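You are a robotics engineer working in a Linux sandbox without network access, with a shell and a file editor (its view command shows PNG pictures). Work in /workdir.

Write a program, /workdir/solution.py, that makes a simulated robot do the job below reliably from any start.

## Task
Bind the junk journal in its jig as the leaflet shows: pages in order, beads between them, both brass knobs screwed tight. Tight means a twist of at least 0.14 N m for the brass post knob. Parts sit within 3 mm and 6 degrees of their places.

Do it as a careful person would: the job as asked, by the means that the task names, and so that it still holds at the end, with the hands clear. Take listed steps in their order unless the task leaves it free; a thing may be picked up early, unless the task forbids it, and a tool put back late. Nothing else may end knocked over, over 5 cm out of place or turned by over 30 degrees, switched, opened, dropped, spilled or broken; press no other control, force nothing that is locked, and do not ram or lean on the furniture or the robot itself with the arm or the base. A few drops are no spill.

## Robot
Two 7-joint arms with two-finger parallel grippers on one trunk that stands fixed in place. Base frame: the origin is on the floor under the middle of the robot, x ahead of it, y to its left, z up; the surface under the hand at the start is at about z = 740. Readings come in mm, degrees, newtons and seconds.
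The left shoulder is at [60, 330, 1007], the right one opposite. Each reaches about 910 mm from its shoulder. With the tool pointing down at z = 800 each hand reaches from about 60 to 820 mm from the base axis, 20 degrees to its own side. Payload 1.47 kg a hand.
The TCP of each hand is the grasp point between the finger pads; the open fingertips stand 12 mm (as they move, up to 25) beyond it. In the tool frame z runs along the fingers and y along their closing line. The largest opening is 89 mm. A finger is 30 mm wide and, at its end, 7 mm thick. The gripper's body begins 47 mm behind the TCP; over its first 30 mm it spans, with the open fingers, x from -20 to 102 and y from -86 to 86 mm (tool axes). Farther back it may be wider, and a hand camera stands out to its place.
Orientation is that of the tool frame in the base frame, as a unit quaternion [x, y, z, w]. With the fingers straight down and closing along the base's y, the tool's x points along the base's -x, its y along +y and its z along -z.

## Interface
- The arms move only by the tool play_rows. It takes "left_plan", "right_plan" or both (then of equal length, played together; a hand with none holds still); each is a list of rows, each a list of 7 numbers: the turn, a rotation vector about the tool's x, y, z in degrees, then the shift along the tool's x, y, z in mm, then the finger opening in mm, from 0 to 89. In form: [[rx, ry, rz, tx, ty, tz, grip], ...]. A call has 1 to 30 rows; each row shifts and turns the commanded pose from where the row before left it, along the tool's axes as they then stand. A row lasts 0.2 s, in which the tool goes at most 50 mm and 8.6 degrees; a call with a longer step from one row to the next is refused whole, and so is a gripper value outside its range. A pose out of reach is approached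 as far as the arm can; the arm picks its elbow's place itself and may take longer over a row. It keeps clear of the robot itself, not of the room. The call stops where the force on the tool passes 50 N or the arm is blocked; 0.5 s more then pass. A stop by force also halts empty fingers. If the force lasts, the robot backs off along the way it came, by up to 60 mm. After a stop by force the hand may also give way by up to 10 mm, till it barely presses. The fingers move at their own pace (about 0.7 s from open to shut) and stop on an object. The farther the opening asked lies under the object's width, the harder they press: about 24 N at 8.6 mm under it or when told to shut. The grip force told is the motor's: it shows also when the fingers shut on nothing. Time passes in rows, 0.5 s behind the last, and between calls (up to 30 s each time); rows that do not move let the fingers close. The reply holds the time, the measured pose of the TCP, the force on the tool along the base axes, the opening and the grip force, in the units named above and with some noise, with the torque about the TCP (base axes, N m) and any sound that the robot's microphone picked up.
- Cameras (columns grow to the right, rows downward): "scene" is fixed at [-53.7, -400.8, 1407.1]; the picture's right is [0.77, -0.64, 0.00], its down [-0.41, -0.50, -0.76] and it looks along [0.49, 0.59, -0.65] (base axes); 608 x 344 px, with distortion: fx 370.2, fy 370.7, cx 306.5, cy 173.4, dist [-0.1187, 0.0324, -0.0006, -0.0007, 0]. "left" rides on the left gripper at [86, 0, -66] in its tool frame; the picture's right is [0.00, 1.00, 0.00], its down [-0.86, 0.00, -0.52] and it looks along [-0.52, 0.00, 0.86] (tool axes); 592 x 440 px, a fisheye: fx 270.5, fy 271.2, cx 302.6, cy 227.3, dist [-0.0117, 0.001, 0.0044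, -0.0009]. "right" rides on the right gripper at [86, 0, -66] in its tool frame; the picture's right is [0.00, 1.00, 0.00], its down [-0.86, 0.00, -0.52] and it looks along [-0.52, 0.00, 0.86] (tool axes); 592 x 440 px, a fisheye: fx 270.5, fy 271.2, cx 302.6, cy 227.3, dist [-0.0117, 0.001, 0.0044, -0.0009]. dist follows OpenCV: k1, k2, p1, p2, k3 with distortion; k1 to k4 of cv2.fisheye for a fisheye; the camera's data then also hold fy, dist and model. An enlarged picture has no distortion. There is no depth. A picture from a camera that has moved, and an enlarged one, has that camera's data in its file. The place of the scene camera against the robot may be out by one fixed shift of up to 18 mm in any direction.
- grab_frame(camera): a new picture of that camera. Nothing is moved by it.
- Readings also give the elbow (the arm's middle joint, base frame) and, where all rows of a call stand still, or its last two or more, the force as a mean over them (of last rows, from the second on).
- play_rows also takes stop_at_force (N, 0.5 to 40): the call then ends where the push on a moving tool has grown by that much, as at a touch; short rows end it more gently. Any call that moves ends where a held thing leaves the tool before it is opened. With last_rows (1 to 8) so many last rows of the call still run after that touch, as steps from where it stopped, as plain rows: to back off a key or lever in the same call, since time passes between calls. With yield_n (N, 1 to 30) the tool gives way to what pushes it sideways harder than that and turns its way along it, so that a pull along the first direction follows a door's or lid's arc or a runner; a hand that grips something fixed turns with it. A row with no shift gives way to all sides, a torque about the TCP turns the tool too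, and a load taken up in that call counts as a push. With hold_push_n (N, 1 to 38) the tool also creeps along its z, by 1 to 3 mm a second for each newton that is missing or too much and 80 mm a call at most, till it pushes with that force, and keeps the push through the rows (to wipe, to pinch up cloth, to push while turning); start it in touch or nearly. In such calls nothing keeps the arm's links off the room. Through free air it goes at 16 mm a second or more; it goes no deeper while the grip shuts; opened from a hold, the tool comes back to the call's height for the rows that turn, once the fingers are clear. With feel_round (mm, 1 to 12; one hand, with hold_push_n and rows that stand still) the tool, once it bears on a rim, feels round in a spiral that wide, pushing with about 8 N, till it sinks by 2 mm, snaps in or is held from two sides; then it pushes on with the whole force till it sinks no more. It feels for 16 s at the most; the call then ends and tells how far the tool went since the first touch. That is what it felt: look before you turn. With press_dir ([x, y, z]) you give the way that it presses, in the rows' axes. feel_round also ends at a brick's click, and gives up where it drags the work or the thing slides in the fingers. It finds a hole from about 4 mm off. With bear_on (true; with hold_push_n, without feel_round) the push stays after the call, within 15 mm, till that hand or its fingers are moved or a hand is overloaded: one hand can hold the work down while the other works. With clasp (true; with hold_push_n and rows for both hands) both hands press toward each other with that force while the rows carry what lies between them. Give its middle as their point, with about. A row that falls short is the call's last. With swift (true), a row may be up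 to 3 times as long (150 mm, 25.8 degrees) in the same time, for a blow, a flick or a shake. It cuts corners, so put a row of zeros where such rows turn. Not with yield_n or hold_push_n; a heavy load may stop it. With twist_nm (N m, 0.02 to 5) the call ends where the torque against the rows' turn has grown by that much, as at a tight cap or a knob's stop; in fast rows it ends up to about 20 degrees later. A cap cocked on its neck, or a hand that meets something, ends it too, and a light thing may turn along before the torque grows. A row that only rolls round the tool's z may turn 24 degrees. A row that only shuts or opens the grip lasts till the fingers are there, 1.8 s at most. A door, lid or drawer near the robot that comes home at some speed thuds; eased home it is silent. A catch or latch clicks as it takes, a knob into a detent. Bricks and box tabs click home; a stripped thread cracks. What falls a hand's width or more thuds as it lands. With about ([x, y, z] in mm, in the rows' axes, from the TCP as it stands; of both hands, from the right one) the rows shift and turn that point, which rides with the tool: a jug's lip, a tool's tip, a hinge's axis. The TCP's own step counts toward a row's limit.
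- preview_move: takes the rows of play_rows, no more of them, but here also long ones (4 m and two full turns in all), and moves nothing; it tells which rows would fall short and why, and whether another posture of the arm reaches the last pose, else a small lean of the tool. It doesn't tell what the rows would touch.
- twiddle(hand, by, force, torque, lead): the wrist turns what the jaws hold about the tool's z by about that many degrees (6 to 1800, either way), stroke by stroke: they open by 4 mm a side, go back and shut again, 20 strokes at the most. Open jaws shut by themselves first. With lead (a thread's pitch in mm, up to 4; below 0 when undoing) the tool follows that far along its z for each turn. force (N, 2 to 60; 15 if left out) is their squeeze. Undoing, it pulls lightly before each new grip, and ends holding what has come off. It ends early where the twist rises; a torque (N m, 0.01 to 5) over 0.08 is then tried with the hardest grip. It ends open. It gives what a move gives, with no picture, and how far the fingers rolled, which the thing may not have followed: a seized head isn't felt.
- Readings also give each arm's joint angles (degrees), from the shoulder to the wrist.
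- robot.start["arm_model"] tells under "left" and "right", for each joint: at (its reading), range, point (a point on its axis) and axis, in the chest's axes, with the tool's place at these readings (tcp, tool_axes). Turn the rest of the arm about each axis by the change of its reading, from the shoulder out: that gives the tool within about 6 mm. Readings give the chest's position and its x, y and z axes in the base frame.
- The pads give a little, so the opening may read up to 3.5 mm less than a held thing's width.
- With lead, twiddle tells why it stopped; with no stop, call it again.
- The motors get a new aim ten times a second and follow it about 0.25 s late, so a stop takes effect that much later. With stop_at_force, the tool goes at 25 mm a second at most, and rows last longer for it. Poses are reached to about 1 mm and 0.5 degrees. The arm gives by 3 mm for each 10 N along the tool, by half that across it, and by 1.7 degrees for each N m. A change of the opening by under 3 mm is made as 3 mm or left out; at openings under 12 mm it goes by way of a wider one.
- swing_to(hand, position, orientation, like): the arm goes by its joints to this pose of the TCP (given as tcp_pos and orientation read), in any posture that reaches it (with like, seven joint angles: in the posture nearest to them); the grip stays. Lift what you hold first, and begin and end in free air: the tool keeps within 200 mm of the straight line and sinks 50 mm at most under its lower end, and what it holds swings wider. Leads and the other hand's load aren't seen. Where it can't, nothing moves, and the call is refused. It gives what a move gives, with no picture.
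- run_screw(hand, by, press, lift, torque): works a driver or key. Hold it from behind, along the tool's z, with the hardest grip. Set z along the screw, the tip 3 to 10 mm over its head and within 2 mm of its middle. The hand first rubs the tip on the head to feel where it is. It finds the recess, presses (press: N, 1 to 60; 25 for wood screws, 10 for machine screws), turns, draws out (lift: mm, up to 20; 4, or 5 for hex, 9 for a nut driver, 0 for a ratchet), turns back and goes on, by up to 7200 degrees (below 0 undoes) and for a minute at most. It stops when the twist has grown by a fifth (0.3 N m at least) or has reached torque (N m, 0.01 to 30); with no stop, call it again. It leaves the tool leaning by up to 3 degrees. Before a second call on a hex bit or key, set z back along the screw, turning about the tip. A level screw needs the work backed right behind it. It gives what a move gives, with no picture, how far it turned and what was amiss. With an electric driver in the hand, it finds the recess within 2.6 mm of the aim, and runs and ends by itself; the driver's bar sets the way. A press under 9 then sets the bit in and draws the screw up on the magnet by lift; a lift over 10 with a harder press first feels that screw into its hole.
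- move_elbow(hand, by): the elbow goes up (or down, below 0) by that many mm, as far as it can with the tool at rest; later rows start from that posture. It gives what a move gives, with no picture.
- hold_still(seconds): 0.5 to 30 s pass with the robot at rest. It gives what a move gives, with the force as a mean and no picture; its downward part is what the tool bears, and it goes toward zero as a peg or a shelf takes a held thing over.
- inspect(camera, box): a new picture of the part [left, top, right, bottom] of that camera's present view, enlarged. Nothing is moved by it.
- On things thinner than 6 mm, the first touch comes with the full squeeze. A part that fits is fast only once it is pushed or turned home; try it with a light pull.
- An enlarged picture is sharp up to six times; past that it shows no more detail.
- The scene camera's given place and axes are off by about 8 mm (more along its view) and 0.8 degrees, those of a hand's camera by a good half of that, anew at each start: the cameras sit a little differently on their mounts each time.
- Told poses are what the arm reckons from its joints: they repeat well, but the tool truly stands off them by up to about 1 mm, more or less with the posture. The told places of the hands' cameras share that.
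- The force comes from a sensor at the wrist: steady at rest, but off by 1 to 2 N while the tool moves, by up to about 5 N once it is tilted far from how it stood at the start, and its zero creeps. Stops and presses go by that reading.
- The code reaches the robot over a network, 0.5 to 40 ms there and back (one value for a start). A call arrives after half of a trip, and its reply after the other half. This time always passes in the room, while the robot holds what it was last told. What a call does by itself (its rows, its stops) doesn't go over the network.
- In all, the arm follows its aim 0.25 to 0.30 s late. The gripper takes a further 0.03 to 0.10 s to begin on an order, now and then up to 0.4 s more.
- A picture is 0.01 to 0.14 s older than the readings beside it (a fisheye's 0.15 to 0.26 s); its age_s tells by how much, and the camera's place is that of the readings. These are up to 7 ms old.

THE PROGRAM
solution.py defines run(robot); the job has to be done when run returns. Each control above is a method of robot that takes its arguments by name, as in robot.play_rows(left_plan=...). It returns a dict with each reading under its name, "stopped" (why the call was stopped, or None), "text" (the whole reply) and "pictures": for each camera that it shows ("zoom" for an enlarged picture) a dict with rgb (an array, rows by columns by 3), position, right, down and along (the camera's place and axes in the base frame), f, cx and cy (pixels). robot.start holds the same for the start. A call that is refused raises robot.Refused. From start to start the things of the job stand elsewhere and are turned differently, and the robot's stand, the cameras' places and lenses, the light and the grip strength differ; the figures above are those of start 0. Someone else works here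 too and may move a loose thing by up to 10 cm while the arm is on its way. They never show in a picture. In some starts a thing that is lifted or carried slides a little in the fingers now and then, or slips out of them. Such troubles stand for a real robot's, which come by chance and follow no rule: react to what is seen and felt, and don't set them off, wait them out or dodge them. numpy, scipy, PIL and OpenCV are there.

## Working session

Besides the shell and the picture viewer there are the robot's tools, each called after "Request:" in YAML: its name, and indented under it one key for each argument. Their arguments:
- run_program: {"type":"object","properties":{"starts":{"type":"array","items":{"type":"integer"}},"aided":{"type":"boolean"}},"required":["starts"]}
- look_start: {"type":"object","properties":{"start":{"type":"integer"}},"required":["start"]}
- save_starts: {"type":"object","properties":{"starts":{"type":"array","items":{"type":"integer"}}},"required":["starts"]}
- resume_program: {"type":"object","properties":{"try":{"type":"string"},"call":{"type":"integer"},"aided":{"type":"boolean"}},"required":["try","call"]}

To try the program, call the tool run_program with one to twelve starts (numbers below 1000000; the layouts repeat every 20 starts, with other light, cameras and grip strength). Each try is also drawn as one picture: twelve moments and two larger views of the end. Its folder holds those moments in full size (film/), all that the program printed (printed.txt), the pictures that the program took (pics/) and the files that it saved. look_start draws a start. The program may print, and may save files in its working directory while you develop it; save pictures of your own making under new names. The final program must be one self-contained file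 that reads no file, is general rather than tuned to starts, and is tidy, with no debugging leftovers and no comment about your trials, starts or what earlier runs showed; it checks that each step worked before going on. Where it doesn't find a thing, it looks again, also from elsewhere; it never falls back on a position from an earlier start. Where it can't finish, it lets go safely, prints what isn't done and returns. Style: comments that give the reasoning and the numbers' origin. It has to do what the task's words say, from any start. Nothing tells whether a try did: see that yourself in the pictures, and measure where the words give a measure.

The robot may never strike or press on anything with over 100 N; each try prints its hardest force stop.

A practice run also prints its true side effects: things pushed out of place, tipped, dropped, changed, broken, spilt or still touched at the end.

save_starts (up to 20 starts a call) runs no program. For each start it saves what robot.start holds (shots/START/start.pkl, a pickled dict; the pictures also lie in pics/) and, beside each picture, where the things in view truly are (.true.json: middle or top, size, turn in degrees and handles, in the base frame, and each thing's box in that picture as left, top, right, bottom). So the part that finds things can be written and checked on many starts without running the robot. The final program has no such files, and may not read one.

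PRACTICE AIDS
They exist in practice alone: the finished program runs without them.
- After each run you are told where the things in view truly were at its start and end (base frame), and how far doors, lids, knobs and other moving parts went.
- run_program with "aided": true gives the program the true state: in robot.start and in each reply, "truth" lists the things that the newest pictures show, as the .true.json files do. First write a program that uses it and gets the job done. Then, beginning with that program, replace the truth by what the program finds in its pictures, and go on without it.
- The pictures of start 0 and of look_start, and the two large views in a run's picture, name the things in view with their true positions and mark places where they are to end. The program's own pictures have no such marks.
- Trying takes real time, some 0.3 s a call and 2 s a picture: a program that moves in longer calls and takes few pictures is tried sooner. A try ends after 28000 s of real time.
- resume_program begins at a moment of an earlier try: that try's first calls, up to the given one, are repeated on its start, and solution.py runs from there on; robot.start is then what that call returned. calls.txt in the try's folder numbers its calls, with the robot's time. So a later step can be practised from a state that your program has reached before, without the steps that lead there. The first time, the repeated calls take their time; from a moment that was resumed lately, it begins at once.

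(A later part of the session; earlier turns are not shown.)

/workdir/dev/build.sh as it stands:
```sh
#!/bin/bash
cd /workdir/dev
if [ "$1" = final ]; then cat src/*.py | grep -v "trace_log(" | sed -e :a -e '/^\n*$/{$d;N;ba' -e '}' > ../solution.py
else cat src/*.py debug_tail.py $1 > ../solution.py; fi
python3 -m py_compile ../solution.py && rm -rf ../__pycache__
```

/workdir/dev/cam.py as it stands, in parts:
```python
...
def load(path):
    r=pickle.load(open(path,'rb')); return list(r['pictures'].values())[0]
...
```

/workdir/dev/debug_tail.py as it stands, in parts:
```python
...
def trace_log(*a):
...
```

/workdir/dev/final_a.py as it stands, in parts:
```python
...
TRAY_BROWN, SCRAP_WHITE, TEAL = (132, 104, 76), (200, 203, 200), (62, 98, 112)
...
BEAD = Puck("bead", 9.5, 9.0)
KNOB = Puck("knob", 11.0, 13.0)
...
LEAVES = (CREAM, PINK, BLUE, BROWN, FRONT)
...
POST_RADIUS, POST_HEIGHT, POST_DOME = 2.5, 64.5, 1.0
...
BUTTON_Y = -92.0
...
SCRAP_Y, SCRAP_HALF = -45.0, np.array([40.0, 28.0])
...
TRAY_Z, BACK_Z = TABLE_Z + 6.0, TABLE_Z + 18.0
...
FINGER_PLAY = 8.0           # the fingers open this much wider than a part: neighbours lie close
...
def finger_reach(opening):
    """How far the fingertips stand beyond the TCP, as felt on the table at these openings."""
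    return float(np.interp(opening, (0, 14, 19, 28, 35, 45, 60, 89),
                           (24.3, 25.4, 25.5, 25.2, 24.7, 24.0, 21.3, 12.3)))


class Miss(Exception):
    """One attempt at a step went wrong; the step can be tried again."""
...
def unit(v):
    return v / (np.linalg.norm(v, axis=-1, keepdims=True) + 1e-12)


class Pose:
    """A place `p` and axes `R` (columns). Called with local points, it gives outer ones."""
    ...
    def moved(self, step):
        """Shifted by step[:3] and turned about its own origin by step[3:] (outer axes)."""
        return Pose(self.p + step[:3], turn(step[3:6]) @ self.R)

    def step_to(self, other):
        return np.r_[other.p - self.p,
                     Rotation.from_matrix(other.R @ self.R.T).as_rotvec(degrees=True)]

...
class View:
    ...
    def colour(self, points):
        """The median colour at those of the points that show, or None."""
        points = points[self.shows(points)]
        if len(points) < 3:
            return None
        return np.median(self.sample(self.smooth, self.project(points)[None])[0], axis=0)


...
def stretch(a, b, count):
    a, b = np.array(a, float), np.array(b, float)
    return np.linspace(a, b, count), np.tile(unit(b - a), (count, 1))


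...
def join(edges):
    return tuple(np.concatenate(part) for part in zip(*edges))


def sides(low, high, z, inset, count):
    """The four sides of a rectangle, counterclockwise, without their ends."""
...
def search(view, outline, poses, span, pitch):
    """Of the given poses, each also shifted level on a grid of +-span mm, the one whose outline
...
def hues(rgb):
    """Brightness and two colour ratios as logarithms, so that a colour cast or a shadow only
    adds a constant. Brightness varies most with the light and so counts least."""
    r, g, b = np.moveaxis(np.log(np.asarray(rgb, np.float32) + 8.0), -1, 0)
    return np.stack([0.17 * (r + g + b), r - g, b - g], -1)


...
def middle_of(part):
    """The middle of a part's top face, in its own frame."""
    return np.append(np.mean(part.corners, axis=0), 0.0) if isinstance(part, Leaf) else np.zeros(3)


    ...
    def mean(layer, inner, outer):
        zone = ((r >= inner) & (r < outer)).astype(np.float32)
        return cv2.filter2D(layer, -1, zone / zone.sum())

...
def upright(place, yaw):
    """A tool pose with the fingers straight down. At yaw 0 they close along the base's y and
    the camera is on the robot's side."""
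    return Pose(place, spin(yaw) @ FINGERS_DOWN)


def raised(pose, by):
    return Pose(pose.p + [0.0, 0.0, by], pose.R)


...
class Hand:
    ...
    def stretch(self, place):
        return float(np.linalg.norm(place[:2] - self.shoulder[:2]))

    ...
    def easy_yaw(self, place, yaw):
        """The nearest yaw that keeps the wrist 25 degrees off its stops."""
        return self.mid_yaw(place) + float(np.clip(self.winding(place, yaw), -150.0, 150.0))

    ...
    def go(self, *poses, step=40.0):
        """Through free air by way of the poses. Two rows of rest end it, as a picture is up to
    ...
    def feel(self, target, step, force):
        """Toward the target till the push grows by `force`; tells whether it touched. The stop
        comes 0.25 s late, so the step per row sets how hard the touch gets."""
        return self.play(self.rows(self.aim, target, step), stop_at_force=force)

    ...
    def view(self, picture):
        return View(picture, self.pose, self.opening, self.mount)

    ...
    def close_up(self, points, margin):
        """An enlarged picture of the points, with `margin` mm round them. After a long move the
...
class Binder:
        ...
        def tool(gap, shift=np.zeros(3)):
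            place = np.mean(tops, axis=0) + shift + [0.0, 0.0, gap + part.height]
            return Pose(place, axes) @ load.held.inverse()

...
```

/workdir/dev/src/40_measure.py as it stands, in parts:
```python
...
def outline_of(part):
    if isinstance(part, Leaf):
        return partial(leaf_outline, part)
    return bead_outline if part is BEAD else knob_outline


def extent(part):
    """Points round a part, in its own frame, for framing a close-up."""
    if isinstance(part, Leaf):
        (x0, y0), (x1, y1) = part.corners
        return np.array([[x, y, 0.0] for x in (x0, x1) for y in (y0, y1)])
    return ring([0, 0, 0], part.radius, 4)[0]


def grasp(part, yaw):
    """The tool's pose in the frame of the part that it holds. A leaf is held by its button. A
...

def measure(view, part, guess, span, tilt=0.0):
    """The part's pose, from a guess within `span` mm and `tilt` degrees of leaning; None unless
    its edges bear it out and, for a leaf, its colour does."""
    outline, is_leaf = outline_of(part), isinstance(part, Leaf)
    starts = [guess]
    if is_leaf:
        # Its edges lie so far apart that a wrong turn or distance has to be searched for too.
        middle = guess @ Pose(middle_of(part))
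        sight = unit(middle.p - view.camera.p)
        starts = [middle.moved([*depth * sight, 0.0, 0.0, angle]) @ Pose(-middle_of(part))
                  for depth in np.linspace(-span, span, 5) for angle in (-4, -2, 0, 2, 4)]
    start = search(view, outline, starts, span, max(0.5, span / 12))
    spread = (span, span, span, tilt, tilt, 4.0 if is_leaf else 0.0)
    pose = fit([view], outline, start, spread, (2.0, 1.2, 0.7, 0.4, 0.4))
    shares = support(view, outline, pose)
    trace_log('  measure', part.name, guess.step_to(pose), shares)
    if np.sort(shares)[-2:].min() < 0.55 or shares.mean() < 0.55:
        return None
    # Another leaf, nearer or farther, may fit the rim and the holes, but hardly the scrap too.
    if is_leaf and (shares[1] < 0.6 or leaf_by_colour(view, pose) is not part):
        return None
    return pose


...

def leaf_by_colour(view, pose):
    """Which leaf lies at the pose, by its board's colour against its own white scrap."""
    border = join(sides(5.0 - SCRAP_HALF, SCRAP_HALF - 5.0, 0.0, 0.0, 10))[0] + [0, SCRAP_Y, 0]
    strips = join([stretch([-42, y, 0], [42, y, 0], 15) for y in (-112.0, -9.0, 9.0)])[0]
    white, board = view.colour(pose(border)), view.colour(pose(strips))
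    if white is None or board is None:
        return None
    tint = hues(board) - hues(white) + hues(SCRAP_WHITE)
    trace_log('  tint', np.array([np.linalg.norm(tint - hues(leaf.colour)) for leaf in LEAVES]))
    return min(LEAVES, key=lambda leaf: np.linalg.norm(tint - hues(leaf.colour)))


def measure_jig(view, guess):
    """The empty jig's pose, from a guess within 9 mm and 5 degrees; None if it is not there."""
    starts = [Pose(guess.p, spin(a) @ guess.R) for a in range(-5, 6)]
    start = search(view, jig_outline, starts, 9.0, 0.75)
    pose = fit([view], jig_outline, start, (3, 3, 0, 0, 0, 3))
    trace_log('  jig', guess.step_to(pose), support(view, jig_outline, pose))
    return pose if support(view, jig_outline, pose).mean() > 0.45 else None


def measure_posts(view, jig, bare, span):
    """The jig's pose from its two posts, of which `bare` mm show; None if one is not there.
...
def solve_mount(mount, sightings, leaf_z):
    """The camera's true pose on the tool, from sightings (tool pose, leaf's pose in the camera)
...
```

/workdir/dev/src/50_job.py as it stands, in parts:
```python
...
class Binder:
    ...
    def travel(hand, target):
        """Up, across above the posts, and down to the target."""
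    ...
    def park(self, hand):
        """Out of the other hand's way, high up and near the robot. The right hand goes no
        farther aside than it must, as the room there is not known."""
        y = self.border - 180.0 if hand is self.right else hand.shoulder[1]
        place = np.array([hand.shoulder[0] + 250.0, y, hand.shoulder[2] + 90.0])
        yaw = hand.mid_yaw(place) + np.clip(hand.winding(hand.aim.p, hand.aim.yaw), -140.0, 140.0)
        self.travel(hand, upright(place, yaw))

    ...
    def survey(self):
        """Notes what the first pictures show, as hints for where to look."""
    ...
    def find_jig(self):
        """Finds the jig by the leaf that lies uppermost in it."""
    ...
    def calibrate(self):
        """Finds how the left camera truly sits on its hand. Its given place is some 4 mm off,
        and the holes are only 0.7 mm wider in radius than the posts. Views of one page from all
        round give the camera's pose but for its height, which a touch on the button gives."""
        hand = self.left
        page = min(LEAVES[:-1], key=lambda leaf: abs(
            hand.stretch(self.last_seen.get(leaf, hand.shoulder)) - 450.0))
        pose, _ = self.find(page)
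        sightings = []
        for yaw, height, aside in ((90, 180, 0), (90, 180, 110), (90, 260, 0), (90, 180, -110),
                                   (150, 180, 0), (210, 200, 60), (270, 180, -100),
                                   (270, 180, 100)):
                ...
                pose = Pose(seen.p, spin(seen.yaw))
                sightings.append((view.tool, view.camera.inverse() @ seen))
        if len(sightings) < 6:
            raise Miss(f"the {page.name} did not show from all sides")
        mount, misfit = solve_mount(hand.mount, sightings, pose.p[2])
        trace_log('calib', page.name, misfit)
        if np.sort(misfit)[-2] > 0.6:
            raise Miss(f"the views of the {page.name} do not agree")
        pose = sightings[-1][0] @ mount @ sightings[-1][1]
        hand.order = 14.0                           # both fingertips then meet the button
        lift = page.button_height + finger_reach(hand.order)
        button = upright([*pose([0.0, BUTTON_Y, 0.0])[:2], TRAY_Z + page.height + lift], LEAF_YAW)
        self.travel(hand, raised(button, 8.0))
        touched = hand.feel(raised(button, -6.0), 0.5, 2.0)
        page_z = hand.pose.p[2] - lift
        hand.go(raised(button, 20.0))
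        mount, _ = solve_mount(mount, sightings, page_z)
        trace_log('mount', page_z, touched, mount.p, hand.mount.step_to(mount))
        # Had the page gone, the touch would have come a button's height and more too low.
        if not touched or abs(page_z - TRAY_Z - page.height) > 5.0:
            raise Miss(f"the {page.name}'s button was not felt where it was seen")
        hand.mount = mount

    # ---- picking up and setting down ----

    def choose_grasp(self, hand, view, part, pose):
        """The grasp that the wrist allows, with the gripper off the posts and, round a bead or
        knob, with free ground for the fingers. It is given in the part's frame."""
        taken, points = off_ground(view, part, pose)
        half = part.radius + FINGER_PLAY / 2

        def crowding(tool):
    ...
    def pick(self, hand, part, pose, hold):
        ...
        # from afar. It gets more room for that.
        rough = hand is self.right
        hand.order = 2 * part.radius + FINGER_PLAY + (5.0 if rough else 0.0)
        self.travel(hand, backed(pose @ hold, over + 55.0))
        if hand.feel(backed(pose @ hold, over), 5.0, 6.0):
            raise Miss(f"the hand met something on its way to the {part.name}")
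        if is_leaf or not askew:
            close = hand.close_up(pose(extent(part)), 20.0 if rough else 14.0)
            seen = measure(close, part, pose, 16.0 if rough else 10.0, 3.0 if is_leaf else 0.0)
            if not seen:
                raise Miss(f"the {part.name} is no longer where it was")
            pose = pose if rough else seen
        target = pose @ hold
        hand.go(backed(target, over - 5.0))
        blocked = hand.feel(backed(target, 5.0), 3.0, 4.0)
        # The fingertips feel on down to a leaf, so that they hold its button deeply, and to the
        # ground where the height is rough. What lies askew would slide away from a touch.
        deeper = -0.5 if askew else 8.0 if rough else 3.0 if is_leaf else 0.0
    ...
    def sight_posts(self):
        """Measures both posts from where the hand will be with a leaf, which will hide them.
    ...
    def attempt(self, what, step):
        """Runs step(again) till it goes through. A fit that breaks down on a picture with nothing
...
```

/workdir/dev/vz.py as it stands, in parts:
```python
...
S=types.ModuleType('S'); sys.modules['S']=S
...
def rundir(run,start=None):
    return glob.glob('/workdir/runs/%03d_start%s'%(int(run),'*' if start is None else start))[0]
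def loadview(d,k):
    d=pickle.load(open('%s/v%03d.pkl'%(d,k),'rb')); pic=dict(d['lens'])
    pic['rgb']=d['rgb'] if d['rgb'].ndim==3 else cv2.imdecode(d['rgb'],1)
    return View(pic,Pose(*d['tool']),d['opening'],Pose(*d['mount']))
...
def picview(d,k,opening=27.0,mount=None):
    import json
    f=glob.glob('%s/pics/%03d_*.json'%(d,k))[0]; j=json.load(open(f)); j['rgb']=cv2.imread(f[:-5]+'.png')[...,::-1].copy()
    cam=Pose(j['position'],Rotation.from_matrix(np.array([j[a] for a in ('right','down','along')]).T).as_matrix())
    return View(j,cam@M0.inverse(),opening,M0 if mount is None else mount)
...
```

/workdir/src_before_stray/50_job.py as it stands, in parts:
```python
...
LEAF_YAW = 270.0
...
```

```bash
cd /workdir/dev; python3 - <<'E'
p='src/40_measure.py'; s=open(p).read()
old=s[s.index('def measure(view'):s.index('    spread = (span, span, span, tilt')]
new='''def measure(view, part, guess, span, tilt=0.0, rough=False):
    """The part's pose, from a guess within `span` mm and `tilt` degrees of leaning; None unless
    its edges bear it out and, for a leaf, its colour does. A leaf's edges lie so far apart that
    a wrong turn or distance has to be searched for too; so has any distance that is `rough`."""
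    outline, is_leaf = outline_of(part), isinstance(part, Leaf)
    middle = guess @ Pose(middle_of(part))
    sight = unit(middle.p - view.camera.p)
    starts = [middle.moved([*depth * sight, 0.0, 0.0, angle]) @ Pose(-middle_of(part))
              for depth in (np.linspace(-span, span, 5) if is_leaf or rough else [0.0])
              for angle in ((-4, -2, 0, 2, 4) if is_leaf else [0])]
    start = search(view, outline, starts, span, max(0.5, span / 12))
'''
s=s.replace(old,new)
s=s.replace("leaf_by_colour(view, pose) is not part):","not has_colour(view, part, pose)):")
old=s[s.index('def leaf_by_colour('):s.index('def measure_jig(')]
new='''def has_colour(view, leaf, pose):
    """Whether the board's colour, taken against its own white scrap, is this leaf's rather than
    that of another which can still be in sight: the one before it or any that come after."""
    border = join(sides(5.0 - SCRAP_HALF, SCRAP_HALF - 5.0, 0.0, 0.0, 10))[0] + [0, SCRAP_Y, 0]
    strips = join([stretch([-42, y, 0], [42, y, 0], 15) for y in (-112.0, -9.0, 9.0)])[0]
    white, board = view.colour(pose(border)), view.colour(pose(strips))
    if white is None or board is None:
        return False
    tint = hues(board) - hues(white) + hues(SCRAP_WHITE)
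    trace_log('  tint', np.array([np.linalg.norm(tint - hues(one.colour)) for one in LEAVES]))
    rivals = LEAVES[max(LEAVES.index(leaf) - 1, 0):]
    return min(rivals, key=lambda one: np.linalg.norm(tint - hues(one.colour))) is leaf


'''
s=s.replace(old,new); open(p,'w').write(s)

p='src/50_job.py'; s=open(p).read()
old=s[s.index("        pose = sightings[-1][0] @ mount @ sightings[-1][1]\n"):s.index("    # ---- picking up and setting down")]
new='''        tool, seen = sightings[-1]
        hand.mount, _ = solve_mount(mount, sightings, self.feel_page(page, tool @ mount @ seen))
        pose = tool @ hand.mount @ seen
        # Had the page been moved meanwhile, the fingers would have felt the tray instead.
        seen = measure(hand.close_up(pose(extent(page)), 14.0), page, pose, 6.0, 2.0)
        trace_log('mount', pose.p[2], hand.mount.p, seen and pose.step_to(seen))
        if not seen or np.linalg.norm(seen.p - pose.p) > 3.0:
            raise Miss(f"the {page.name} is no longer where it was")

    def feel_page(self, page, pose):
        """The height of a page's face, as the fingertips feel it on both sides of its button."""
        hand = self.left
        hand.order = 2 * page.radius + FINGER_PLAY
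        reach = finger_reach(hand.order)
        place = np.append(pose([0.0, BUTTON_Y, 0.0])[:2], TRAY_Z + page.height + reach)
        face = upright(place, hand.easy_yaw(place, pose.yaw + LEAF_YAW))
        self.travel(hand, raised(face, 30.0))
        blocked = hand.feel(raised(face, 6.0), 3.0, 4.0)
        touched = not blocked and hand.feel(raised(face, -6.0), 1.0, 2.0)
        height = hand.pose.p[2] - reach
        hand.go(raised(face, 30.0))
        if not touched:
            raise Miss(f"the {page.name} was not felt where it was seen")
        return height

'''
s=s.replace(old,new)
s=s.replace("which a touch on the button gives.","which a touch on the page gives.")
s=s.replace("""            seen = measure(close, part, pose, 16.0 if rough else 10.0, 3.0 if is_leaf else 0.0)
""","""            span, tilt = 16.0 if rough else 10.0, 3.0 if is_leaf else 0.0
            seen = measure(close, part, pose, span, tilt, rough)
""")
open(p,'w').write(s)
E
grep -n "leaf_by_colour\|def middle_of" -A4 src/*.py; cat /workdir/runs/060_start105/pics/820_zoom.json | head -c 600; echo; grep -l "right" /workdir/runs/05[37]_*/poses.txt | while read f; do echo $f $(grep "inspect right" $f | cut -d' ' -f1 | tr '\n' ' '); done
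```

```text
src/20_find.py:97:def middle_of(part):
src/20_find.py-98-    """The middle of a part's top face, in its own frame."""
src/20_find.py-99-    return np.append(np.mean(part.corners, axis=0), 0.0) if isinstance(part, Leaf) else np.zeros(3)
src/20_find.py-100-
src/20_find.py-101-
{"position": [457.4, -353.3, 874.6], "right": [-0.9839, 0.1787, -0.0017], "down": [0.1518, 0.8406, 0.5199], "along": [0.0943, 0.5113, -0.8542], "f": 1417.0, "cx": 299.2, "cy": 155.9, "age_s": 0.252}
/workdir/runs/053_start20/poses.txt
/workdir/runs/053_start21/poses.txt
/workdir/runs/053_start22/poses.txt
/workdir/runs/053_start23/poses.txt
/workdir/runs/053_start24/poses.txt 379 421 469 516 570 605
/workdir/runs/053_start25/poses.txt 355 516 615
/workdir/runs/053_start26/poses.txt 591
/workdir/runs/053_start27/poses.txt 619
/workdir/runs/053_start28/poses.txt
/workdir/runs/053_start29/poses.txt 304 334 462 515 562 664
/workdir/runs/053_start34/poses.txt
/workdir/runs/053_start39/poses.txt
/workdir/runs/057_start30/poses.txt
/workdir/runs/057_start31/poses.txt 492
/workdir/runs/057_start32/poses.txt
/workdir/runs/057_start33/poses.txt
/workdir/runs/057_start35/poses.txt
/workdir/runs/057_start36/poses.txt 556
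/workdir/runs/057_start37/poses.txt
/workdir/runs/057_start38/poses.txt 627
/workdir/runs/057_start42/poses.txt
/workdir/runs/057_start44/poses.txt 349 461 504 554 598 702
/workdir/runs/057_start47/poses.txt 572
/workdir/runs/057_start49/poses.txt 247 355 511 557 664
```

```bash
cd /workdir/dev; cat > t_rough.py <<'E'
from vz import *
import re
last=[]
S.trace_log=lambda *a: last.append(a)
cases=[]
for d in sorted(glob.glob('/workdir/runs/05[37]_*')):
    for l in open(d+'/poses.txt'):
        if 'inspect right' in l:
            k=int(l.split()[0]); cases.append((d[-7:],k,loadview(d,k)))
d=rundir(60,105)
for k in (713,820,849,877,905): cases.append(('105',k,picview(d,k,35.)))
for n,k,v in cases:
    part=BEAD if v.opening<33.4 else KNOB if v.opening<36 else None
    if not part: print(n,k,v.opening); continue
    g=Pose(v.tool.p-[0,0,22+part.height+grasp(part,0).p[2]])
    r=[]
    for rough in (False,True):
        p=S.measure(v,part,g,16.,0.,rough); r+=[p is not None,last[-1][2][:3],last[-1][3]]
    print(n,k,part.name,*r)
E
python3 t_rough.py
```

```text
start24 379 bead True [-5.44  1.75  2.02] [1.   0.98 0.96 1.  ] True [-5.45  1.75  2.02] [1.   0.98 0.96 1.  ]
start24 421 bead True [-6.38  1.95  2.06] [1.  1.  0.8 1. ] True [-6.37  1.95  2.06] [1.  1.  0.8 1. ]
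start24 469 41.3
start24 516 knob True [-4.25  0.93 -1.57] [0.91 1.  ] True [-4.25  0.93 -1.57] [0.91 1.  ]
start24 570 knob True [-0.41 -1.95  1.54] [1.   0.97] True [-0.41 -1.95  1.54] [1.   0.97]
start24 605 knob True [-6.08  2.49  1.46] [0.89 1.  ] True [-6.08  2.49  1.46] [0.89 1.  ]
start25 355 bead True [ 3.92 -3.81 -2.72] [1.   1.   0.92 1.  ] True [ 3.92 -3.81 -2.72] [1.   1.   0.92 1.  ]
start25 516 knob True [ 3.65 -3.55 -3.07] [0.94 1.  ] True [ 3.61 -3.53 -3.  ] [0.95 1.  ]
start25 615 knob True [ 2.32 -2.94 -2.11] [0.97 1.  ] True [ 2.32 -2.94 -2.11] [0.97 1.  ]
start26 591 knob True [ 0.65 -2.31 -3.21] [0.89 0.92] True [ 0.65 -2.31 -3.21] [0.89 0.92]
start27 619 knob True [ 2.26 -3.1  -2.32] [0.86 0.97] False [-5.46 -2.78  6.88] [0.98 0.09]
start29 304 bead False [10.43  9.33  4.5 ] [0. 0. 0. 0.] False [ 21.14  12.93 -12.85] [0. 0. 0. 0.]
start29 334 bead True [-0.46  0.24  3.55] [1.   0.95 0.96 1.  ] True [-0.46  0.24  3.55] [1.   0.95 0.96 1.  ]
start29 462 bead True [-1.12 -0.99  4.74] [1.   1.   0.96 1.  ] True [-1.12 -0.99  4.74] [1.   1.   0.96 1.  ]
start29 515 41.2
start29 562 knob True [ 0.58 -0.04  1.18] [0.83 0.97] True [ 0.58 -0.04  1.18] [0.83 0.97]
start29 664 knob True [ 0.42 -0.97  0.28] [0.81 1.  ] True [ 0.42 -0.97  0.28] [0.8 1. ]
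start31 492 knob True [ 2.68 -1.18 -0.86] [0.77 0.94] False [-5.09  0.14  8.28] [0.97 0.11]
start36 556 knob True [ 1.44 -1.69 -8.82] [1.   0.97] True [ 1.44 -1.69 -8.82] [1.   0.97]
start38 627 knob True [ 5.71 -1.74  2.54] [0.81 0.94] False [ 5.06 -9.2  11.48] [0.97 0.33]
start44 349 bead True [ 2.64 -1.64 -4.36] [1.   1.   0.88 1.  ] True [ 2.64 -1.64 -4.35] [1.   1.   0.88 1.  ]
start44 461 bead True [ 1.69 -3.33 -4.34] [1.   1.   0.92 1.  ] True [ 1.69 -3.33 -4.34] [1.   1.   0.92 1.  ]
start44 504 bead True [ 2.74 -2.33 -3.63] [1.   1.   0.81 1.  ] True [ 2.74 -2.33 -3.63] [1.   1.   0.81 1.  ]
start44 554 40.7
start44 598 knob True [-3.93 -0.88 -3.32] [0.95 1.  ] False [-9.53  4.23  6.49] [1.   0.11]
start44 702 knob True [10.36  2.81 -3.1 ] [0.91 1.  ] True [10.36  2.81 -3.1 ] [0.91 1.  ]
start47 572 knob True [ 1.5  -4.58  0.62] [0.83 0.97] True [ 1.5  -4.58  0.62] [0.83 0.97]
start49 247 bead True [ 2.35  1.38 -1.56] [1.   0.95 0.92 1.  ] True [ 2.35  1.38 -1.56] [1.   0.95 0.96 1.  ]
start49 355 bead True [-0.95  1.92 -1.08] [1.   1.   0.88 1.  ] True [-0.95  1.92 -1.08] [1.   1.   0.88 1.  ]
start49 511 40.9
start49 557 knob True [-1.61  3.23 -1.76] [0.98 1.  ] True [-1.61  3.23 -1.76] [0.98 1.  ]
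start49 664 knob True [ 2.69  2.37 -0.57] [0.86 1.  ] False [-4.64  4.78  8.67] [1.   0.31]
105 713 knob True [ 0.5  14.47 -6.5 ] [1.   0.97] True [ 0.5  14.47 -6.5 ] [1.   0.97]
105 820 knob False [ 2.51 -4.75  3.61] [0.94 0.25] False [ 2.52 -4.75  3.62] [0.94 0.25]
105 849 knob False [  3.66   0.19 -12.69] [0.27 0.75] False [  3.66   0.19 -12.69] [0.27 0.75]
105 877 knob True [ 3.86  4.04 -5.73] [0.83 0.97] False [ 2.16 -3.86  4.14] [0.97 0.14]
105 905 knob False [ 2.3  -4.16  3.66] [0.97 0.19] False [ 2.3  -4.16  3.66] [0.97 0.19]
```

```bash
cd /workdir/dev; python3 - <<'E'
p='src/40_measure.py'; s=open(p).read()
old=s[s.index('def measure(view'):s.index('    spread = (span, span, span, tilt')]
new='''def measure(view, part, guess, span, tilt=0.0, rough=False):
    """The part's pose, from a guess within `span` mm and `tilt` degrees of leaning; None unless
    its edges bear it out and, for a leaf, its colour does."""
    outline, is_leaf = outline_of(part), isinstance(part, Leaf)
    starts = [guess]
    if is_leaf:
        # Its edges lie so far apart that a wrong turn or distance has to be searched for too.
        middle = guess @ Pose(middle_of(part))
        sight = unit(middle.p - view.camera.p)
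        starts = [middle.moved([*depth * sight, 0.0, 0.0, angle]) @ Pose(-middle_of(part))
                  for depth in np.linspace(-span, span, 5) for angle in (-4, -2, 0, 2, 4)]
    start = search(view, outline, starts, span, max(0.5, span / 12))
'''
s=s.replace(old,new)
s=s.replace('''    if np.sort(shares)[-2:].min() < 0.55 or shares.mean() < 0.55:
''','''    # At a rough distance either rim of a knob may lock onto the other. One shows that it is there.
    if rough and part is KNOB:
        return pose if shares.max() > 0.7 else None
    if np.sort(shares)[-2:].min() < 0.55 or shares.mean() < 0.55:
''')
open(p,'w').write(s)
E
python3 t_rough.py | awk '{print $1,$2,$3}' | wc -l; python3 t_rough.py | grep -v "True.*True"; ./build.sh; sed -n 1,12p /workdir/runs/060_start114/calls.txt >/dev/null; cat x_a.py | head -30
```

```text
37
start24 469 41.3
start29 304 bead False [10.43  9.33  4.5 ] [0. 0. 0. 0.] False [10.43  9.33  4.5 ] [0. 0. 0. 0.]
start29 515 41.2
start44 554 40.7
start49 511 40.9
105 820 knob False [ 2.51 -4.75  3.61] [0.94 0.25] True [ 2.51 -4.75  3.61] [0.94 0.25]
105 849 knob False [  3.66   0.19 -12.69] [0.27 0.75] True [  3.66   0.19 -12.69] [0.27 0.75]
105 905 knob False [ 2.3  -4.16  3.66] [0.97 0.19] True [ 2.3  -4.16  3.66] [0.97 0.19]

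def run(robot):
    print(robot.start['left_tcp_pos'], robot.start['left_force'], robot.start['left_grip_width'], robot.start.get('stopped'), [l for l in robot.start['text'].split('\n') if 'stops so far' in l])
```

```bash
cd /workdir/dev; cat > x_cal.py <<'E'

def run(robot):
    b = Binder(robot)
    b.survey()
    b.attempt("parking the right hand", lambda again: b.park(b.right))
    b.attempt("calibrating the camera", lambda again: b.calibrate())
    b.attempt("finding the jig", lambda again: b.find_jig())
    b.sight_posts()
    raise SystemExit("calibration test only")
E
./build.sh x_cal.py; sed -n '/def calibrate/,/# ---- picking/p' src/50_job.py
```

```text
    def calibrate(self):
        """Finds how the left camera truly sits on its hand. Its given place is some 4 mm off,
        and the holes are only 0.7 mm wider in radius than the posts. Views of one page from all
        round give the camera's pose but for its height, which a touch on the page gives."""
        hand = self.left
        page = min(LEAVES[:-1], key=lambda leaf: abs(
            hand.stretch(self.last_seen.get(leaf, hand.shoulder)) - 450.0))
        pose, _ = self.find(page)
        sightings = []
        for yaw, height, aside in ((90, 180, 0), (90, 180, 110), (90, 260, 0), (90, 180, -110),
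                                   (150, 180, 0), (210, 200, 60), (270, 180, -100),
                                   (270, 180, 100)):
            self.look_down_on(pose(middle_of(page)) + spin(yaw) @ [0, aside, 0], height, yaw)
            view = hand.close_up(pose(extent(page)), 14.0)
            seen = measure(view, page, pose, 14.0, 2.0)
            if seen:
                pose = Pose(seen.p, spin(seen.yaw))
                sightings.append((view.tool, view.camera.inverse() @ seen))
        if len(sightings) < 6:
            raise Miss(f"the {page.name} did not show from all sides")
        mount, misfit = solve_mount(hand.mount, sightings, pose.p[2])
        trace_log('calib', page.name, misfit)
        if np.sort(misfit)[-2] > 0.6:
            raise Miss(f"the views of the {page.name} do not agree")
        tool, seen = sightings[-1]
        hand.mount, _ = solve_mount(mount, sightings, self.feel_page(page, tool @ mount @ seen))
        pose = tool @ hand.mount @ seen
        # Had the page been moved meanwhile, the fingers would have felt the tray instead.
        seen = measure(hand.close_up(pose(extent(page)), 14.0), page, pose, 6.0, 2.0)
        trace_log('mount', pose.p[2], hand.mount.p, seen and pose.step_to(seen))
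        if not seen or np.linalg.norm(seen.p - pose.p) > 3.0:
            raise Miss(f"the {page.name} is no longer where it was")

    def feel_page(self, page, pose):
        """The height of a page's face, as the fingertips feel it on both sides of its button."""
        hand = self.left
        hand.order = 2 * page.radius + FINGER_PLAY
        reach = finger_reach(hand.order)
        place = np.append(pose([0.0, BUTTON_Y, 0.0])[:2], TRAY_Z + page.height + reach)
        face = upright(place, hand.easy_yaw(place, pose.yaw + LEAF_YAW))
        self.travel(hand, raised(face, 30.0))
        blocked = hand.feel(raised(face, 6.0), 3.0, 4.0)
        touched = not blocked and hand.feel(raised(face, -6.0), 1.0, 2.0)
        height = hand.pose.p[2] - reach
        hand.go(raised(face, 30.0))
        if not touched:
            raise Miss(f"the {page.name} was not felt where it was seen")
        return height

    # ---- picking up and setting down ----
```

Request:
run_program:
  starts: [114,42,105,101,103,29]

```text
start 114: the program crashed; ended at 87 s after 54 calls; force stops 0; side effects: none; picture: runs/064_start114/film.png
truly, at the start (base frame, mm): spacer bead middle [277.0, 36.0, 750.0], turned -103.0 degrees; spacer bead middle [269.0, -3.0, 750.0], turned -89.0 degrees; cream journal page middle [435.0, 411.0, 751.0], turned -93.0 degrees; spacer bead middle [269.0, -55.0, 750.0], turned -89.0 degrees; spacer bead middle [270.0, -107.0, 750.0], turned -89.0 degrees; pink journal page middle [315.0, 568.0, 751.0], turned -93.0 degrees; spacer bead middle [271.0, -159.0, 750.0], turned -89.0 degrees; spacer bead middle [320.0, 50.0, 750.0], turned -89.0 degrees; blue journal page middle [442.0, 561.0, 751.0], turned -93.0 degrees; spacer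 bead middle [321.0, -2.0, 750.0], turned -89.0 degrees; spacer bead middle [321.0, -54.0, 750.0], turned -89.0 degrees; brown journal page middle [307.0, 418.0, 751.0], turned -93.0 degrees; spacer bead middle [322.0, -106.0, 750.0], turned -89.0 degrees; spacer bead middle [323.0, -158.0, 750.0], turned -89.0 degrees; front cover middle [434.0, -4.0, 753.0], turned -89.0 degrees; brass post knob middle [423.0, -119.0, 752.0], turned -52.0 degrees
truly, at the end (base frame, mm): spacer bead middle [277.0, 36.0, 750.0], turned -103.0 degrees; spacer bead middle [269.0, -3.0, 750.0], turned -89.0 degrees; cream journal page middle [435.0, 411.0, 751.0], turned -93.0 degrees; spacer bead middle [269.0, -55.0, 750.0], turned -89.0 degrees; spacer bead middle [270.0, -107.0, 750.0], turned -89.0 degrees; pink journal page middle [315.0, 568.0, 751.0], turned -93.0 degrees; spacer bead middle [271.0, -159.0, 750.0], turned -89.0 degrees; spacer bead middle [320.0, 50.0, 750.0], turned -89.0 degrees; blue journal page middle [442.0, 561.0, 751.0], turned -93.0 degrees; spacer bead middle [321.0, -2.0, 750.0], turned -89.0 degrees; spacer bead middle [321.0, -54.0, 750.0], turned -89.0 degrees; brown journal page middle [307.0, 418.0, 751.0], turned -93.0 degrees; spacer bead middle [322.0, -106.0, 750.0], turned -89.0 degrees; spacer bead middle [323.0, -158.0, 750.0], turned -89.0 degrees; front cover middle [434.0, -4.0, 753.0], turned -89.0 degrees; brass post knob middle [423.0, -119.0, 752.0], turned -52.0 degrees
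calibration test only

start 42: the program crashed; ended at 88 s after 55 calls; force stops 0; side effects: none; picture: runs/064_start42/film.png
truly, at the start (base frame, mm): spacer bead middle [270.0, 60.0, 750.0], turned -90.0 degrees; spacer bead middle [270.0, 8.0, 750.0], turned -90.0 degrees; cream journal page middle [418.0, 418.0, 751.0], turned -100.0 degrees; spacer bead middle [270.0, -44.0, 750.0], turned -90.0 degrees; spacer bead middle [253.0, -94.0, 750.0], turned 123.0 degrees; pink journal page middle [317.0, 587.0, 751.0], turned -100.0 degrees; spacer bead middle [270.0, -148.0, 750.0], turned -90.0 degrees; spacer bead middle [322.0, 60.0, 750.0], turned -90.0 degrees; blue journal page middle [443.0, 566.0, 751.0], turned -100.0 degrees; spacer bead middle [322.0, 8.0, 750.0], turned -90.0 degrees; spacer bead middle [322.0, -44.0, 750.0], turned -90.0 degrees; brown journal page middle [292.0, 440.0, 751.0], turned -100.0 degrees; spacer bead middle [322.0, -96.0, 750.0], turned -90.0 degrees; spacer bead middle [322.0, -148.0, 750.0], turned -90.0 degrees; front cover middle [435.0, 5.0, 753.0], turned -90.0 degrees; brass post knob middle [405.0, -120.0, 752.0], turned 90.0 degrees
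truly, at the end (base frame, mm): spacer bead middle [270.0, 60.0, 750.0], turned -90.0 degrees; spacer bead middle [270.0, 8.0, 750.0], turned -90.0 degrees; cream journal page middle [418.0, 418.0, 751.0], turned -100.0 degrees; spacer bead middle [270.0, -44.0, 750.0], turned -90.0 degrees; spacer bead middle [253.0, -94.0, 750.0], turned 123.0 degrees; pink journal page middle [317.0, 587.0, 751.0], turned -100.0 degrees; spacer bead middle [270.0, -148.0, 750.0], turned -90.0 degrees; spacer bead middle [322.0, 60.0, 750.0], turned -90.0 degrees; blue journal page middle [443.0, 566.0, 751.0], turned -100.0 degrees; spacer bead middle [322.0, 8.0, 750.0], turned -90.0 degrees; spacer bead middle [322.0, -44.0, 750.0], turned -90.0 degrees; brown journal page middle [292.0, 440.0, 751.0], turned -100.0 degrees; spacer bead middle [322.0, -96.0, 750.0], turned -90.0 degrees; spacer bead middle [322.0, -148.0, 750.0], turned -90.0 degrees; front cover middle [435.0, 5.0, 753.0], turned -90.0 degrees; brass post knob middle [405.0, -120.0, 752.0], turned 90.0 degrees
calibration test only

start 105: the program crashed; ended at 82 s after 46 calls; force stops 0; side effects: none; picture: runs/064_start105/film.png
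truly, at the start (base frame, mm): spacer bead middle [320.0, -90.0, 750.0], turned -90.0 degrees; spacer bead middle [336.0, -157.0, 750.0], turned -122.0 degrees; cream journal page middle [464.0, 281.0, 751.0], turned -88.0 degrees; spacer bead middle [320.0, -194.0, 750.0], turned -90.0 degrees; spacer bead middle [320.0, -246.0, 750.0], turned -90.0 degrees; pink journal page middle [331.0, 427.0, 751.0], turned -88.0 degrees; spacer bead middle [320.0, -298.0, 750.0], turned -90.0 degrees; spacer bead middle [385.0, -94.0, 750.0], turned -74.0 degrees; blue journal page middle [459.0, 431.0, 751.0], turned -88.0 degrees; spacer bead middle [372.0, -142.0, 750.0], turned -90.0 degrees; spacer bead middle [372.0, -194.0, 750.0], turned -90.0 degrees; brown journal page middle [336.0, 277.0, 751.0], turned -88.0 degrees; spacer bead middle [372.0, -246.0, 750.0], turned -90.0 degrees; spacer bead middle [368.0, -279.0, 750.0], turned -177.0 degrees; front cover middle [484.0, -179.0, 753.0], turned -179.0 degrees; brass post knob middle [474.0, -268.0, 752.0], turned -152.0 degrees
truly, at the end (base frame, mm): spacer bead middle [320.0, -90.0, 750.0], turned -90.0 degrees; spacer bead middle [336.0, -157.0, 750.0], turned -122.0 degrees; cream journal page middle [464.0, 281.0, 751.0], turned -88.0 degrees; spacer bead middle [320.0, -194.0, 750.0], turned -90.0 degrees; spacer bead middle [320.0, -246.0, 750.0], turned -90.0 degrees; pink journal page middle [331.0, 427.0, 751.0], turned -88.0 degrees; spacer bead middle [320.0, -298.0, 750.0], turned -90.0 degrees; spacer bead middle [385.0, -94.0, 750.0], turned -74.0 degrees; blue journal page middle [459.0, 431.0, 751.0], turned -88.0 degrees; spacer bead middle [372.0, -142.0, 750.0], turned -90.0 degrees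; spacer bead middle [372.0, -194.0, 750.0], turned -90.0 degrees; brown journal page middle [336.0, 277.0, 751.0], turned -88.0 degrees; spacer bead middle [372.0, -246.0, 750.0], turned -90.0 degrees; spacer bead middle [368.0, -279.0, 750.0], turned -177.0 degrees; front cover middle [484.0, -179.0, 753.0], turned -179.0 degrees; brass post knob middle [474.0, -268.0, 752.0], turned -152.0 degrees
calibration test only

start 101: the program crashed; ended at 87 s after 54 calls; force stops 0; side effects: none; picture: runs/064_start101/film.png
truly, at the start (base frame, mm): spacer bead middle [370.0, 60.0, 750.0], turned -90.0 degrees; spacer bead middle [370.0, 8.0, 750.0], turned -90.0 degrees; cream journal page middle [547.0, 449.0, 751.0], turned -85.0 degrees; spacer bead middle [370.0, -44.0, 750.0], turned -90.0 degrees; spacer bead middle [370.0, -96.0, 750.0], turned -90.0 degrees; pink journal page middle [406.0, 586.0, 751.0], turned -85.0 degrees; spacer bead middle [370.0, -148.0, 750.0], turned -90.0 degrees; spacer bead middle [422.0, 60.0, 750.0], turned -90.0 degrees; blue journal page middle [533.0, 598.0, 751.0], turned -85.0 degrees; spacer bead middle [422.0, 8.0, 750.0], turned -90.0 degrees; spacer bead middle [417.0, -27.0, 750.0], turned -54.0 degrees; brown journal page middle [420.0, 437.0, 751.0], turned -85.0 degrees; spacer bead middle [422.0, -96.0, 750.0], turned -90.0 degrees; spacer bead middle [422.0, -148.0, 750.0], turned -90.0 degrees; front cover middle [535.0, 5.0, 753.0], turned -90.0 degrees; brass post knob middle [505.0, -120.0, 752.0], turned 90.0 degrees
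truly, at the end (base frame, mm): spacer bead middle [370.0, 60.0, 750.0], turned -90.0 degrees; spacer bead middle [370.0, 8.0, 750.0], turned -90.0 degrees; cream journal page middle [547.0, 449.0, 751.0], turned -85.0 degrees; spacer bead middle [370.0, -44.0, 750.0], turned -90.0 degrees; spacer bead middle [370.0, -96.0, 750.0], turned -90.0 degrees; pink journal page middle [406.0, 586.0, 751.0], turned -85.0 degrees; spacer bead middle [370.0, -148.0, 750.0], turned -90.0 degrees; spacer bead middle [422.0, 60.0, 750.0], turned -90.0 degrees; blue journal page middle [533.0, 598.0, 751.0], turned -85.0 degrees; spacer bead middle [422.0, 8.0, 750.0], turned -90.0 degrees; spacer bead middle [417.0, -27.0, 750.0], turned -54.0 degrees; brown journal page middle [420.0, 437.0, 751.0], turned -85.0 degrees; spacer bead middle [422.0, -96.0, 750.0], turned -90.0 degrees; spacer bead middle [422.0, -148.0, 750.0], turned -90.0 degrees; front cover middle [535.0, 5.0, 753.0], turned -90.0 degrees; brass post knob middle [505.0, -120.0, 752.0], turned 90.0 degrees
calibration test only

start 103: the program crashed; ended at 85 s after 51 calls; force stops 0; side effects: none; picture: runs/064_start103/film.png
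truly, at the start (base frame, mm): spacer bead middle [320.0, 10.0, 750.0], turned -90.0 degrees; spacer bead middle [310.0, -33.0, 750.0], turned -95.0 degrees; cream journal page middle [486.0, 402.0, 751.0], turned -85.0 degrees; spacer bead middle [320.0, -94.0, 750.0], turned -90.0 degrees; spacer bead middle [320.0, -146.0, 750.0], turned -90.0 degrees; pink journal page middle [346.0, 541.0, 751.0], turned -85.0 degrees; spacer bead middle [320.0, -198.0, 750.0], turned -90.0 degrees; spacer bead middle [361.0, 23.0, 750.0], turned 136.0 degrees; blue journal page middle [474.0, 552.0, 751.0], turned -85.0 degrees; spacer bead middle [372.0, -42.0, 750.0], turned -90.0 degrees; spacer bead middle [372.0, -94.0, 750.0], turned -90.0 degrees; brown journal page middle [359.0, 392.0, 751.0], turned -85.0 degrees; spacer bead middle [372.0, -146.0, 750.0], turned -90.0 degrees; spacer bead middle [372.0, -198.0, 750.0], turned -90.0 degrees; front cover middle [485.0, -45.0, 753.0], turned -90.0 degrees; brass post knob middle [455.0, -170.0, 752.0], turned 90.0 degrees
truly, at the end (base frame, mm): spacer bead middle [320.0, 10.0, 750.0], turned -90.0 degrees; spacer bead middle [310.0, -33.0, 750.0], turned -95.0 degrees; cream journal page middle [486.0, 402.0, 751.0], turned -85.0 degrees; spacer bead middle [320.0, -94.0, 750.0], turned -90.0 degrees; spacer bead middle [320.0, -146.0, 750.0], turned -90.0 degrees; pink journal page middle [346.0, 541.0, 751.0], turned -85.0 degrees; spacer bead middle [320.0, -198.0, 750.0], turned -90.0 degrees; spacer bead middle [361.0, 23.0, 750.0], turned 136.0 degrees; blue journal page middle [474.0, 552.0, 751.0], turned -85.0 degrees; spacer bead middle [372.0, -42.0, 750.0], turned -90.0 degrees; spacer bead middle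 [372.0, -94.0, 750.0], turned -90.0 degrees; brown journal page middle [359.0, 392.0, 751.0], turned -85.0 degrees; spacer bead middle [372.0, -146.0, 750.0], turned -90.0 degrees; spacer bead middle [372.0, -198.0, 750.0], turned -90.0 degrees; front cover middle [485.0, -45.0, 753.0], turned -90.0 degrees; brass post knob middle [455.0, -170.0, 752.0], turned 90.0 degrees
calibration test only

start 29: the program crashed; ended at 88 s after 54 calls; force stops 0; side effects: none; picture: runs/064_start29/film.png
truly, at the start (base frame, mm): spacer bead middle [370.0, -90.0, 750.0], turned -90.0 degrees; spacer bead middle [386.0, -149.0, 750.0], turned -163.0 degrees; cream journal page middle [545.0, 262.0, 751.0], turned -87.0 degrees; spacer bead middle [370.0, -194.0, 750.0], turned -90.0 degrees; spacer bead middle [370.0, -246.0, 750.0], turned -90.0 degrees; pink journal page middle [409.0, 405.0, 751.0], turned -87.0 degrees; spacer bead middle [370.0, -298.0, 750.0], turned -90.0 degrees; spacer bead middle [422.0, -90.0, 750.0], turned -90.0 degrees; blue journal page middle [537.0, 412.0, 751.0], turned -87.0 degrees; spacer bead middle [422.0, -142.0, 750.0], turned -90.0 degrees; spacer bead middle [422.0, -194.0, 750.0], turned -90.0 degrees; brown journal page middle [417.0, 255.0, 751.0], turned -87.0 degrees; spacer bead middle [422.0, -246.0, 750.0], turned -90.0 degrees; spacer bead middle [422.0, -298.0, 750.0], turned -90.0 degrees; front cover middle [535.0, -145.0, 753.0], turned -90.0 degrees; brass post knob middle [505.0, -270.0, 752.0], turned 90.0 degrees
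truly, at the end (base frame, mm): spacer bead middle [370.0, -90.0, 750.0], turned -90.0 degrees; spacer bead middle [386.0, -149.0, 750.0], turned -163.0 degrees; cream journal page middle [545.0, 262.0, 751.0], turned -87.0 degrees; spacer bead middle [370.0, -194.0, 750.0], turned -90.0 degrees; spacer bead middle [370.0, -246.0, 750.0], turned -90.0 degrees; pink journal page middle [409.0, 405.0, 751.0], turned -87.0 degrees; spacer bead middle [370.0, -298.0, 750.0], turned -90.0 degrees; spacer bead middle [422.0, -90.0, 750.0], turned -90.0 degrees; blue journal page middle [537.0, 412.0, 751.0], turned -87.0 degrees; spacer bead middle [422.0, -142.0, 750.0], turned -90.0 degrees; spacer bead middle [422.0, -194.0, 750.0], turned -90.0 degrees; brown journal page middle [417.0, 255.0, 751.0], turned -87.0 degrees; spacer bead middle [422.0, -246.0, 750.0], turned -90.0 degrees; spacer bead middle [422.0, -298.0, 750.0], turned -90.0 degrees; front cover middle [535.0, -145.0, 753.0], turned -90.0 degrees; brass post knob middle [505.0, -270.0, 752.0], turned 90.0 degrees
calibration test only
```

```bash
cd /workdir/runs; for d in 064_*; do echo $d; grep -E "mount|posts|MISS|STOP| jig " $d/log.txt | cut -c1-170; done
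```

```text
064_start101
#44 mount 747.85 [ 90.46   3.72 -72.42] [ 0.4   0.31 -0.2  -0.06 -0.02 -0.06]
#50   jig [ 1.25  1.31  0.    0.    0.   -0.07] [0.85 1.   0.75 0.71 0.81 1.  ]
#50 DONE finding the jig 77.00 [9.1, 10.7, 0.2, 118.4, 0.1, 50.9, -151.0] 
#54   posts [ 0.04  0.34 -0.52  0.    0.    0.12] [1.   0.88 0.94 1.  ]
064_start103
#41 mount 747.54 [ 84.17   2.1  -66.13] [-0.25  0.04  0.16  0.1   0.03 -0.01]
#47   jig [-0.07 -0.44  0.    0.    0.    0.05] [0.94 1.   0.53 0.5  0.75 1.  ]
#47 DONE finding the jig 74.90 [15.9, 4.4, 0.2, 126.6, 0.0, 49.2, -144.1] 
#51   posts [ 0.07  0.09 -0.48  0.    0.    0.08] [0.97 0.75 0.81 1.  ]
064_start105
#36 mount 748.27 [ 86.46  -3.55 -61.07] [ 0.02  0.17  0.24  0.08 -0.01  0.04]
#42   jig [ 0.9   0.1   0.    0.    0.   -0.01] [0.98 1.   0.84 0.21 0.78 0.92]
#42 DONE finding the jig 71.70 [14.6, 11.1, 13.4, 118.4, -3.7, 51.0, -130.1] 
#46   posts [0.19 0.04 0.74 0.   0.   0.14] [1.   1.   0.97 1.  ]
064_start114
#44 mount 748.23 [ 84.02  -3.29 -53.66] [ 0.26 -0.39 -0.39 -0.14 -0.06  0.06]
#50   jig [ 2.09 -1.18  0.    0.    0.    0.01] [0.97 1.   0.78 0.42 0.84 1.  ]
#50 DONE finding the jig 77.00 [28.0, -7.2, -16.7, 139.4, -2.9, 47.7, -146.9] 
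#54   posts [ 0.22 -0.09  0.22  0.    0.    0.09] [1.   0.75 0.91 1.  ]
064_start29
#43 mount 747.88 [ 88.77  -5.47 -72.04] [ 0.58  0.26  0.14 -0.03 -0.14 -0.05]
#49   jig [-0.25 -0.74  0.    0.    0.    0.13] [0.98 1.   0.84 0.54 0.75 1.  ]
#49 DONE finding the jig 77.00 [21.1, 18.7, 4.1, 107.4, -1.6, 53.8, -134.3] 
#54   posts [ 0.24  0.18  0.19  0.    0.   -0.05] [0.97 1.   0.91 1.  ]
064_start42
#45 mount 748.75 [ 85.2   -4.99 -66.1 ] [-0.01 -0.37  0.35  0.03  0.05 -0.08]
#51   jig [0.01 1.1  0.   0.   0.   0.18] [0.98 1.   0.94 0.38 0.78 1.  ]
#51 DONE finding the jig 78.40 [27.2, -6.4, -15.8, 138.7, -2.1, 47.6, -146.8] 
#55   posts [ 0.33  0.31  0.61  0.    0.   -0.13] [0.97 0.96 0.88 1.  ]
```

```bash
cd /workdir/dev; cat > t_rise.py <<'E'
from vz import *
import re
def state(d,k):
    ks=[int(f[-7:-4]) for f in glob.glob(d+'/s[0-9][0-9][0-9].pkl') if int(f[-7:-4])<k]
    return pickle.load(open(d+'/s%03d.pkl'%max(ks),'rb'))
last=[]
S.trace_log=lambda *a: last.append(a)
for d in sorted(glob.glob('/workdir/runs/05[37]_*')):
    log=open(d+'/log.txt').read(); pz=float(re.search(r'mount (\S+)',log)[1]); r=[]
    for m in re.finditer(r'#(\d+)\s+posts ',log):
        k=int(m[1]); st=state(d,k)
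        done=[l for l in log.split('\n') if ' DONE ' in l and int(l.split()[0][1:])<k]
        lv=11.0*sum('DONE the' in l for l in done)
        S.measure_posts(loadview(d,k),Pose(*st['jig']),float(np.clip(POST_HEIGHT-lv-12,7,25)),4.0); r.append(last[-1][1][2])
    # held bead's apparent height against its grasp, and the sideways force while sliding
    print(d[-7:],pz,np.array(r),'catches',len(re.findall('lower.*True',log)))
E
python3 t_rise.py
```

```text
start20 747.8 [-0.21 -0.54 -0.14 -0.2   0.03] catches 1
start21 748.0 [ 0.16 -0.09  0.05  0.06  0.08] catches 2
start22 747.4 [-0.47 -0.34 -0.28 -0.44 -0.36 -0.36] catches 2
start23 747.6 [-0.41 -0.42 -0.54 -0.74 -0.66] catches 1
start24 747.9 [ 0.01 -0.16 -0.04  0.07 -0.06] catches 2
start25 747.6 [-0.2  -0.54 -0.46 -0.57 -0.54 -0.44] catches 1
start26 747.5 [-0.15 -0.3  -0.39 -0.55 -0.43 -0.28] catches 1
start27 747.6 [-0.54 -0.14 -0.46 -0.17 -0.26 -0.58] catches 1
start28 747.8 [-0.23 -0.3  -0.41 -0.33 -0.47] catches 3
start29 747.9 [ 0.1   0.15  0.04 -0.16  0.03 -0.07] catches 1
start34 748.0 [-0.34 -0.45 -0.32 -0.08 -0.16] catches 0
start39 747.0 [-0.65 -0.6  -0.71 -1.12 -0.55] catches 0
start30 747.8 [ 0.04 -0.13 -0.07 -0.09 -0.06 -0.24 -0.27 -0.21] catches 1
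start31 747.8 [-0.39 -0.08 -0.58 -0.56 -0.5  -0.49] catches 1
start32 747.2 [-0.62 -0.72 -0.77 -0.37 -0.9  -0.48 -0.73] catches 1
start33 747.6 [-0.61 -0.9  -0.62 -0.4  -0.77] catches 0
start35 747.6 [-0.25 -0.46 -0.43 -0.17 -0.45 -0.26] catches 0
start36 747.9 [ 0.2  -0.37 -0.02  0.14 -0.07] catches 2
start37 748.2 [-0.03 -0.04  0.07 -0.15 -0.04] catches 2
start38 748.1 [-0.22 -0.13  0.06 -0.13  0.05] catches 5
start42 748.2 [0.61 0.35 0.12 0.21 0.35] catches 7
start44 748.0 [-0.01 -0.37  0.05 -0.3  -0.37 -0.11 -0.53] catches 2
start47 747.4 [-0.43 -0.31 -0.44 -0.06 -0.28] catches 2
start49 747.2 [-0.74 -0.65 -0.75 -0.66 -1.02 -0.64] catches 2
```

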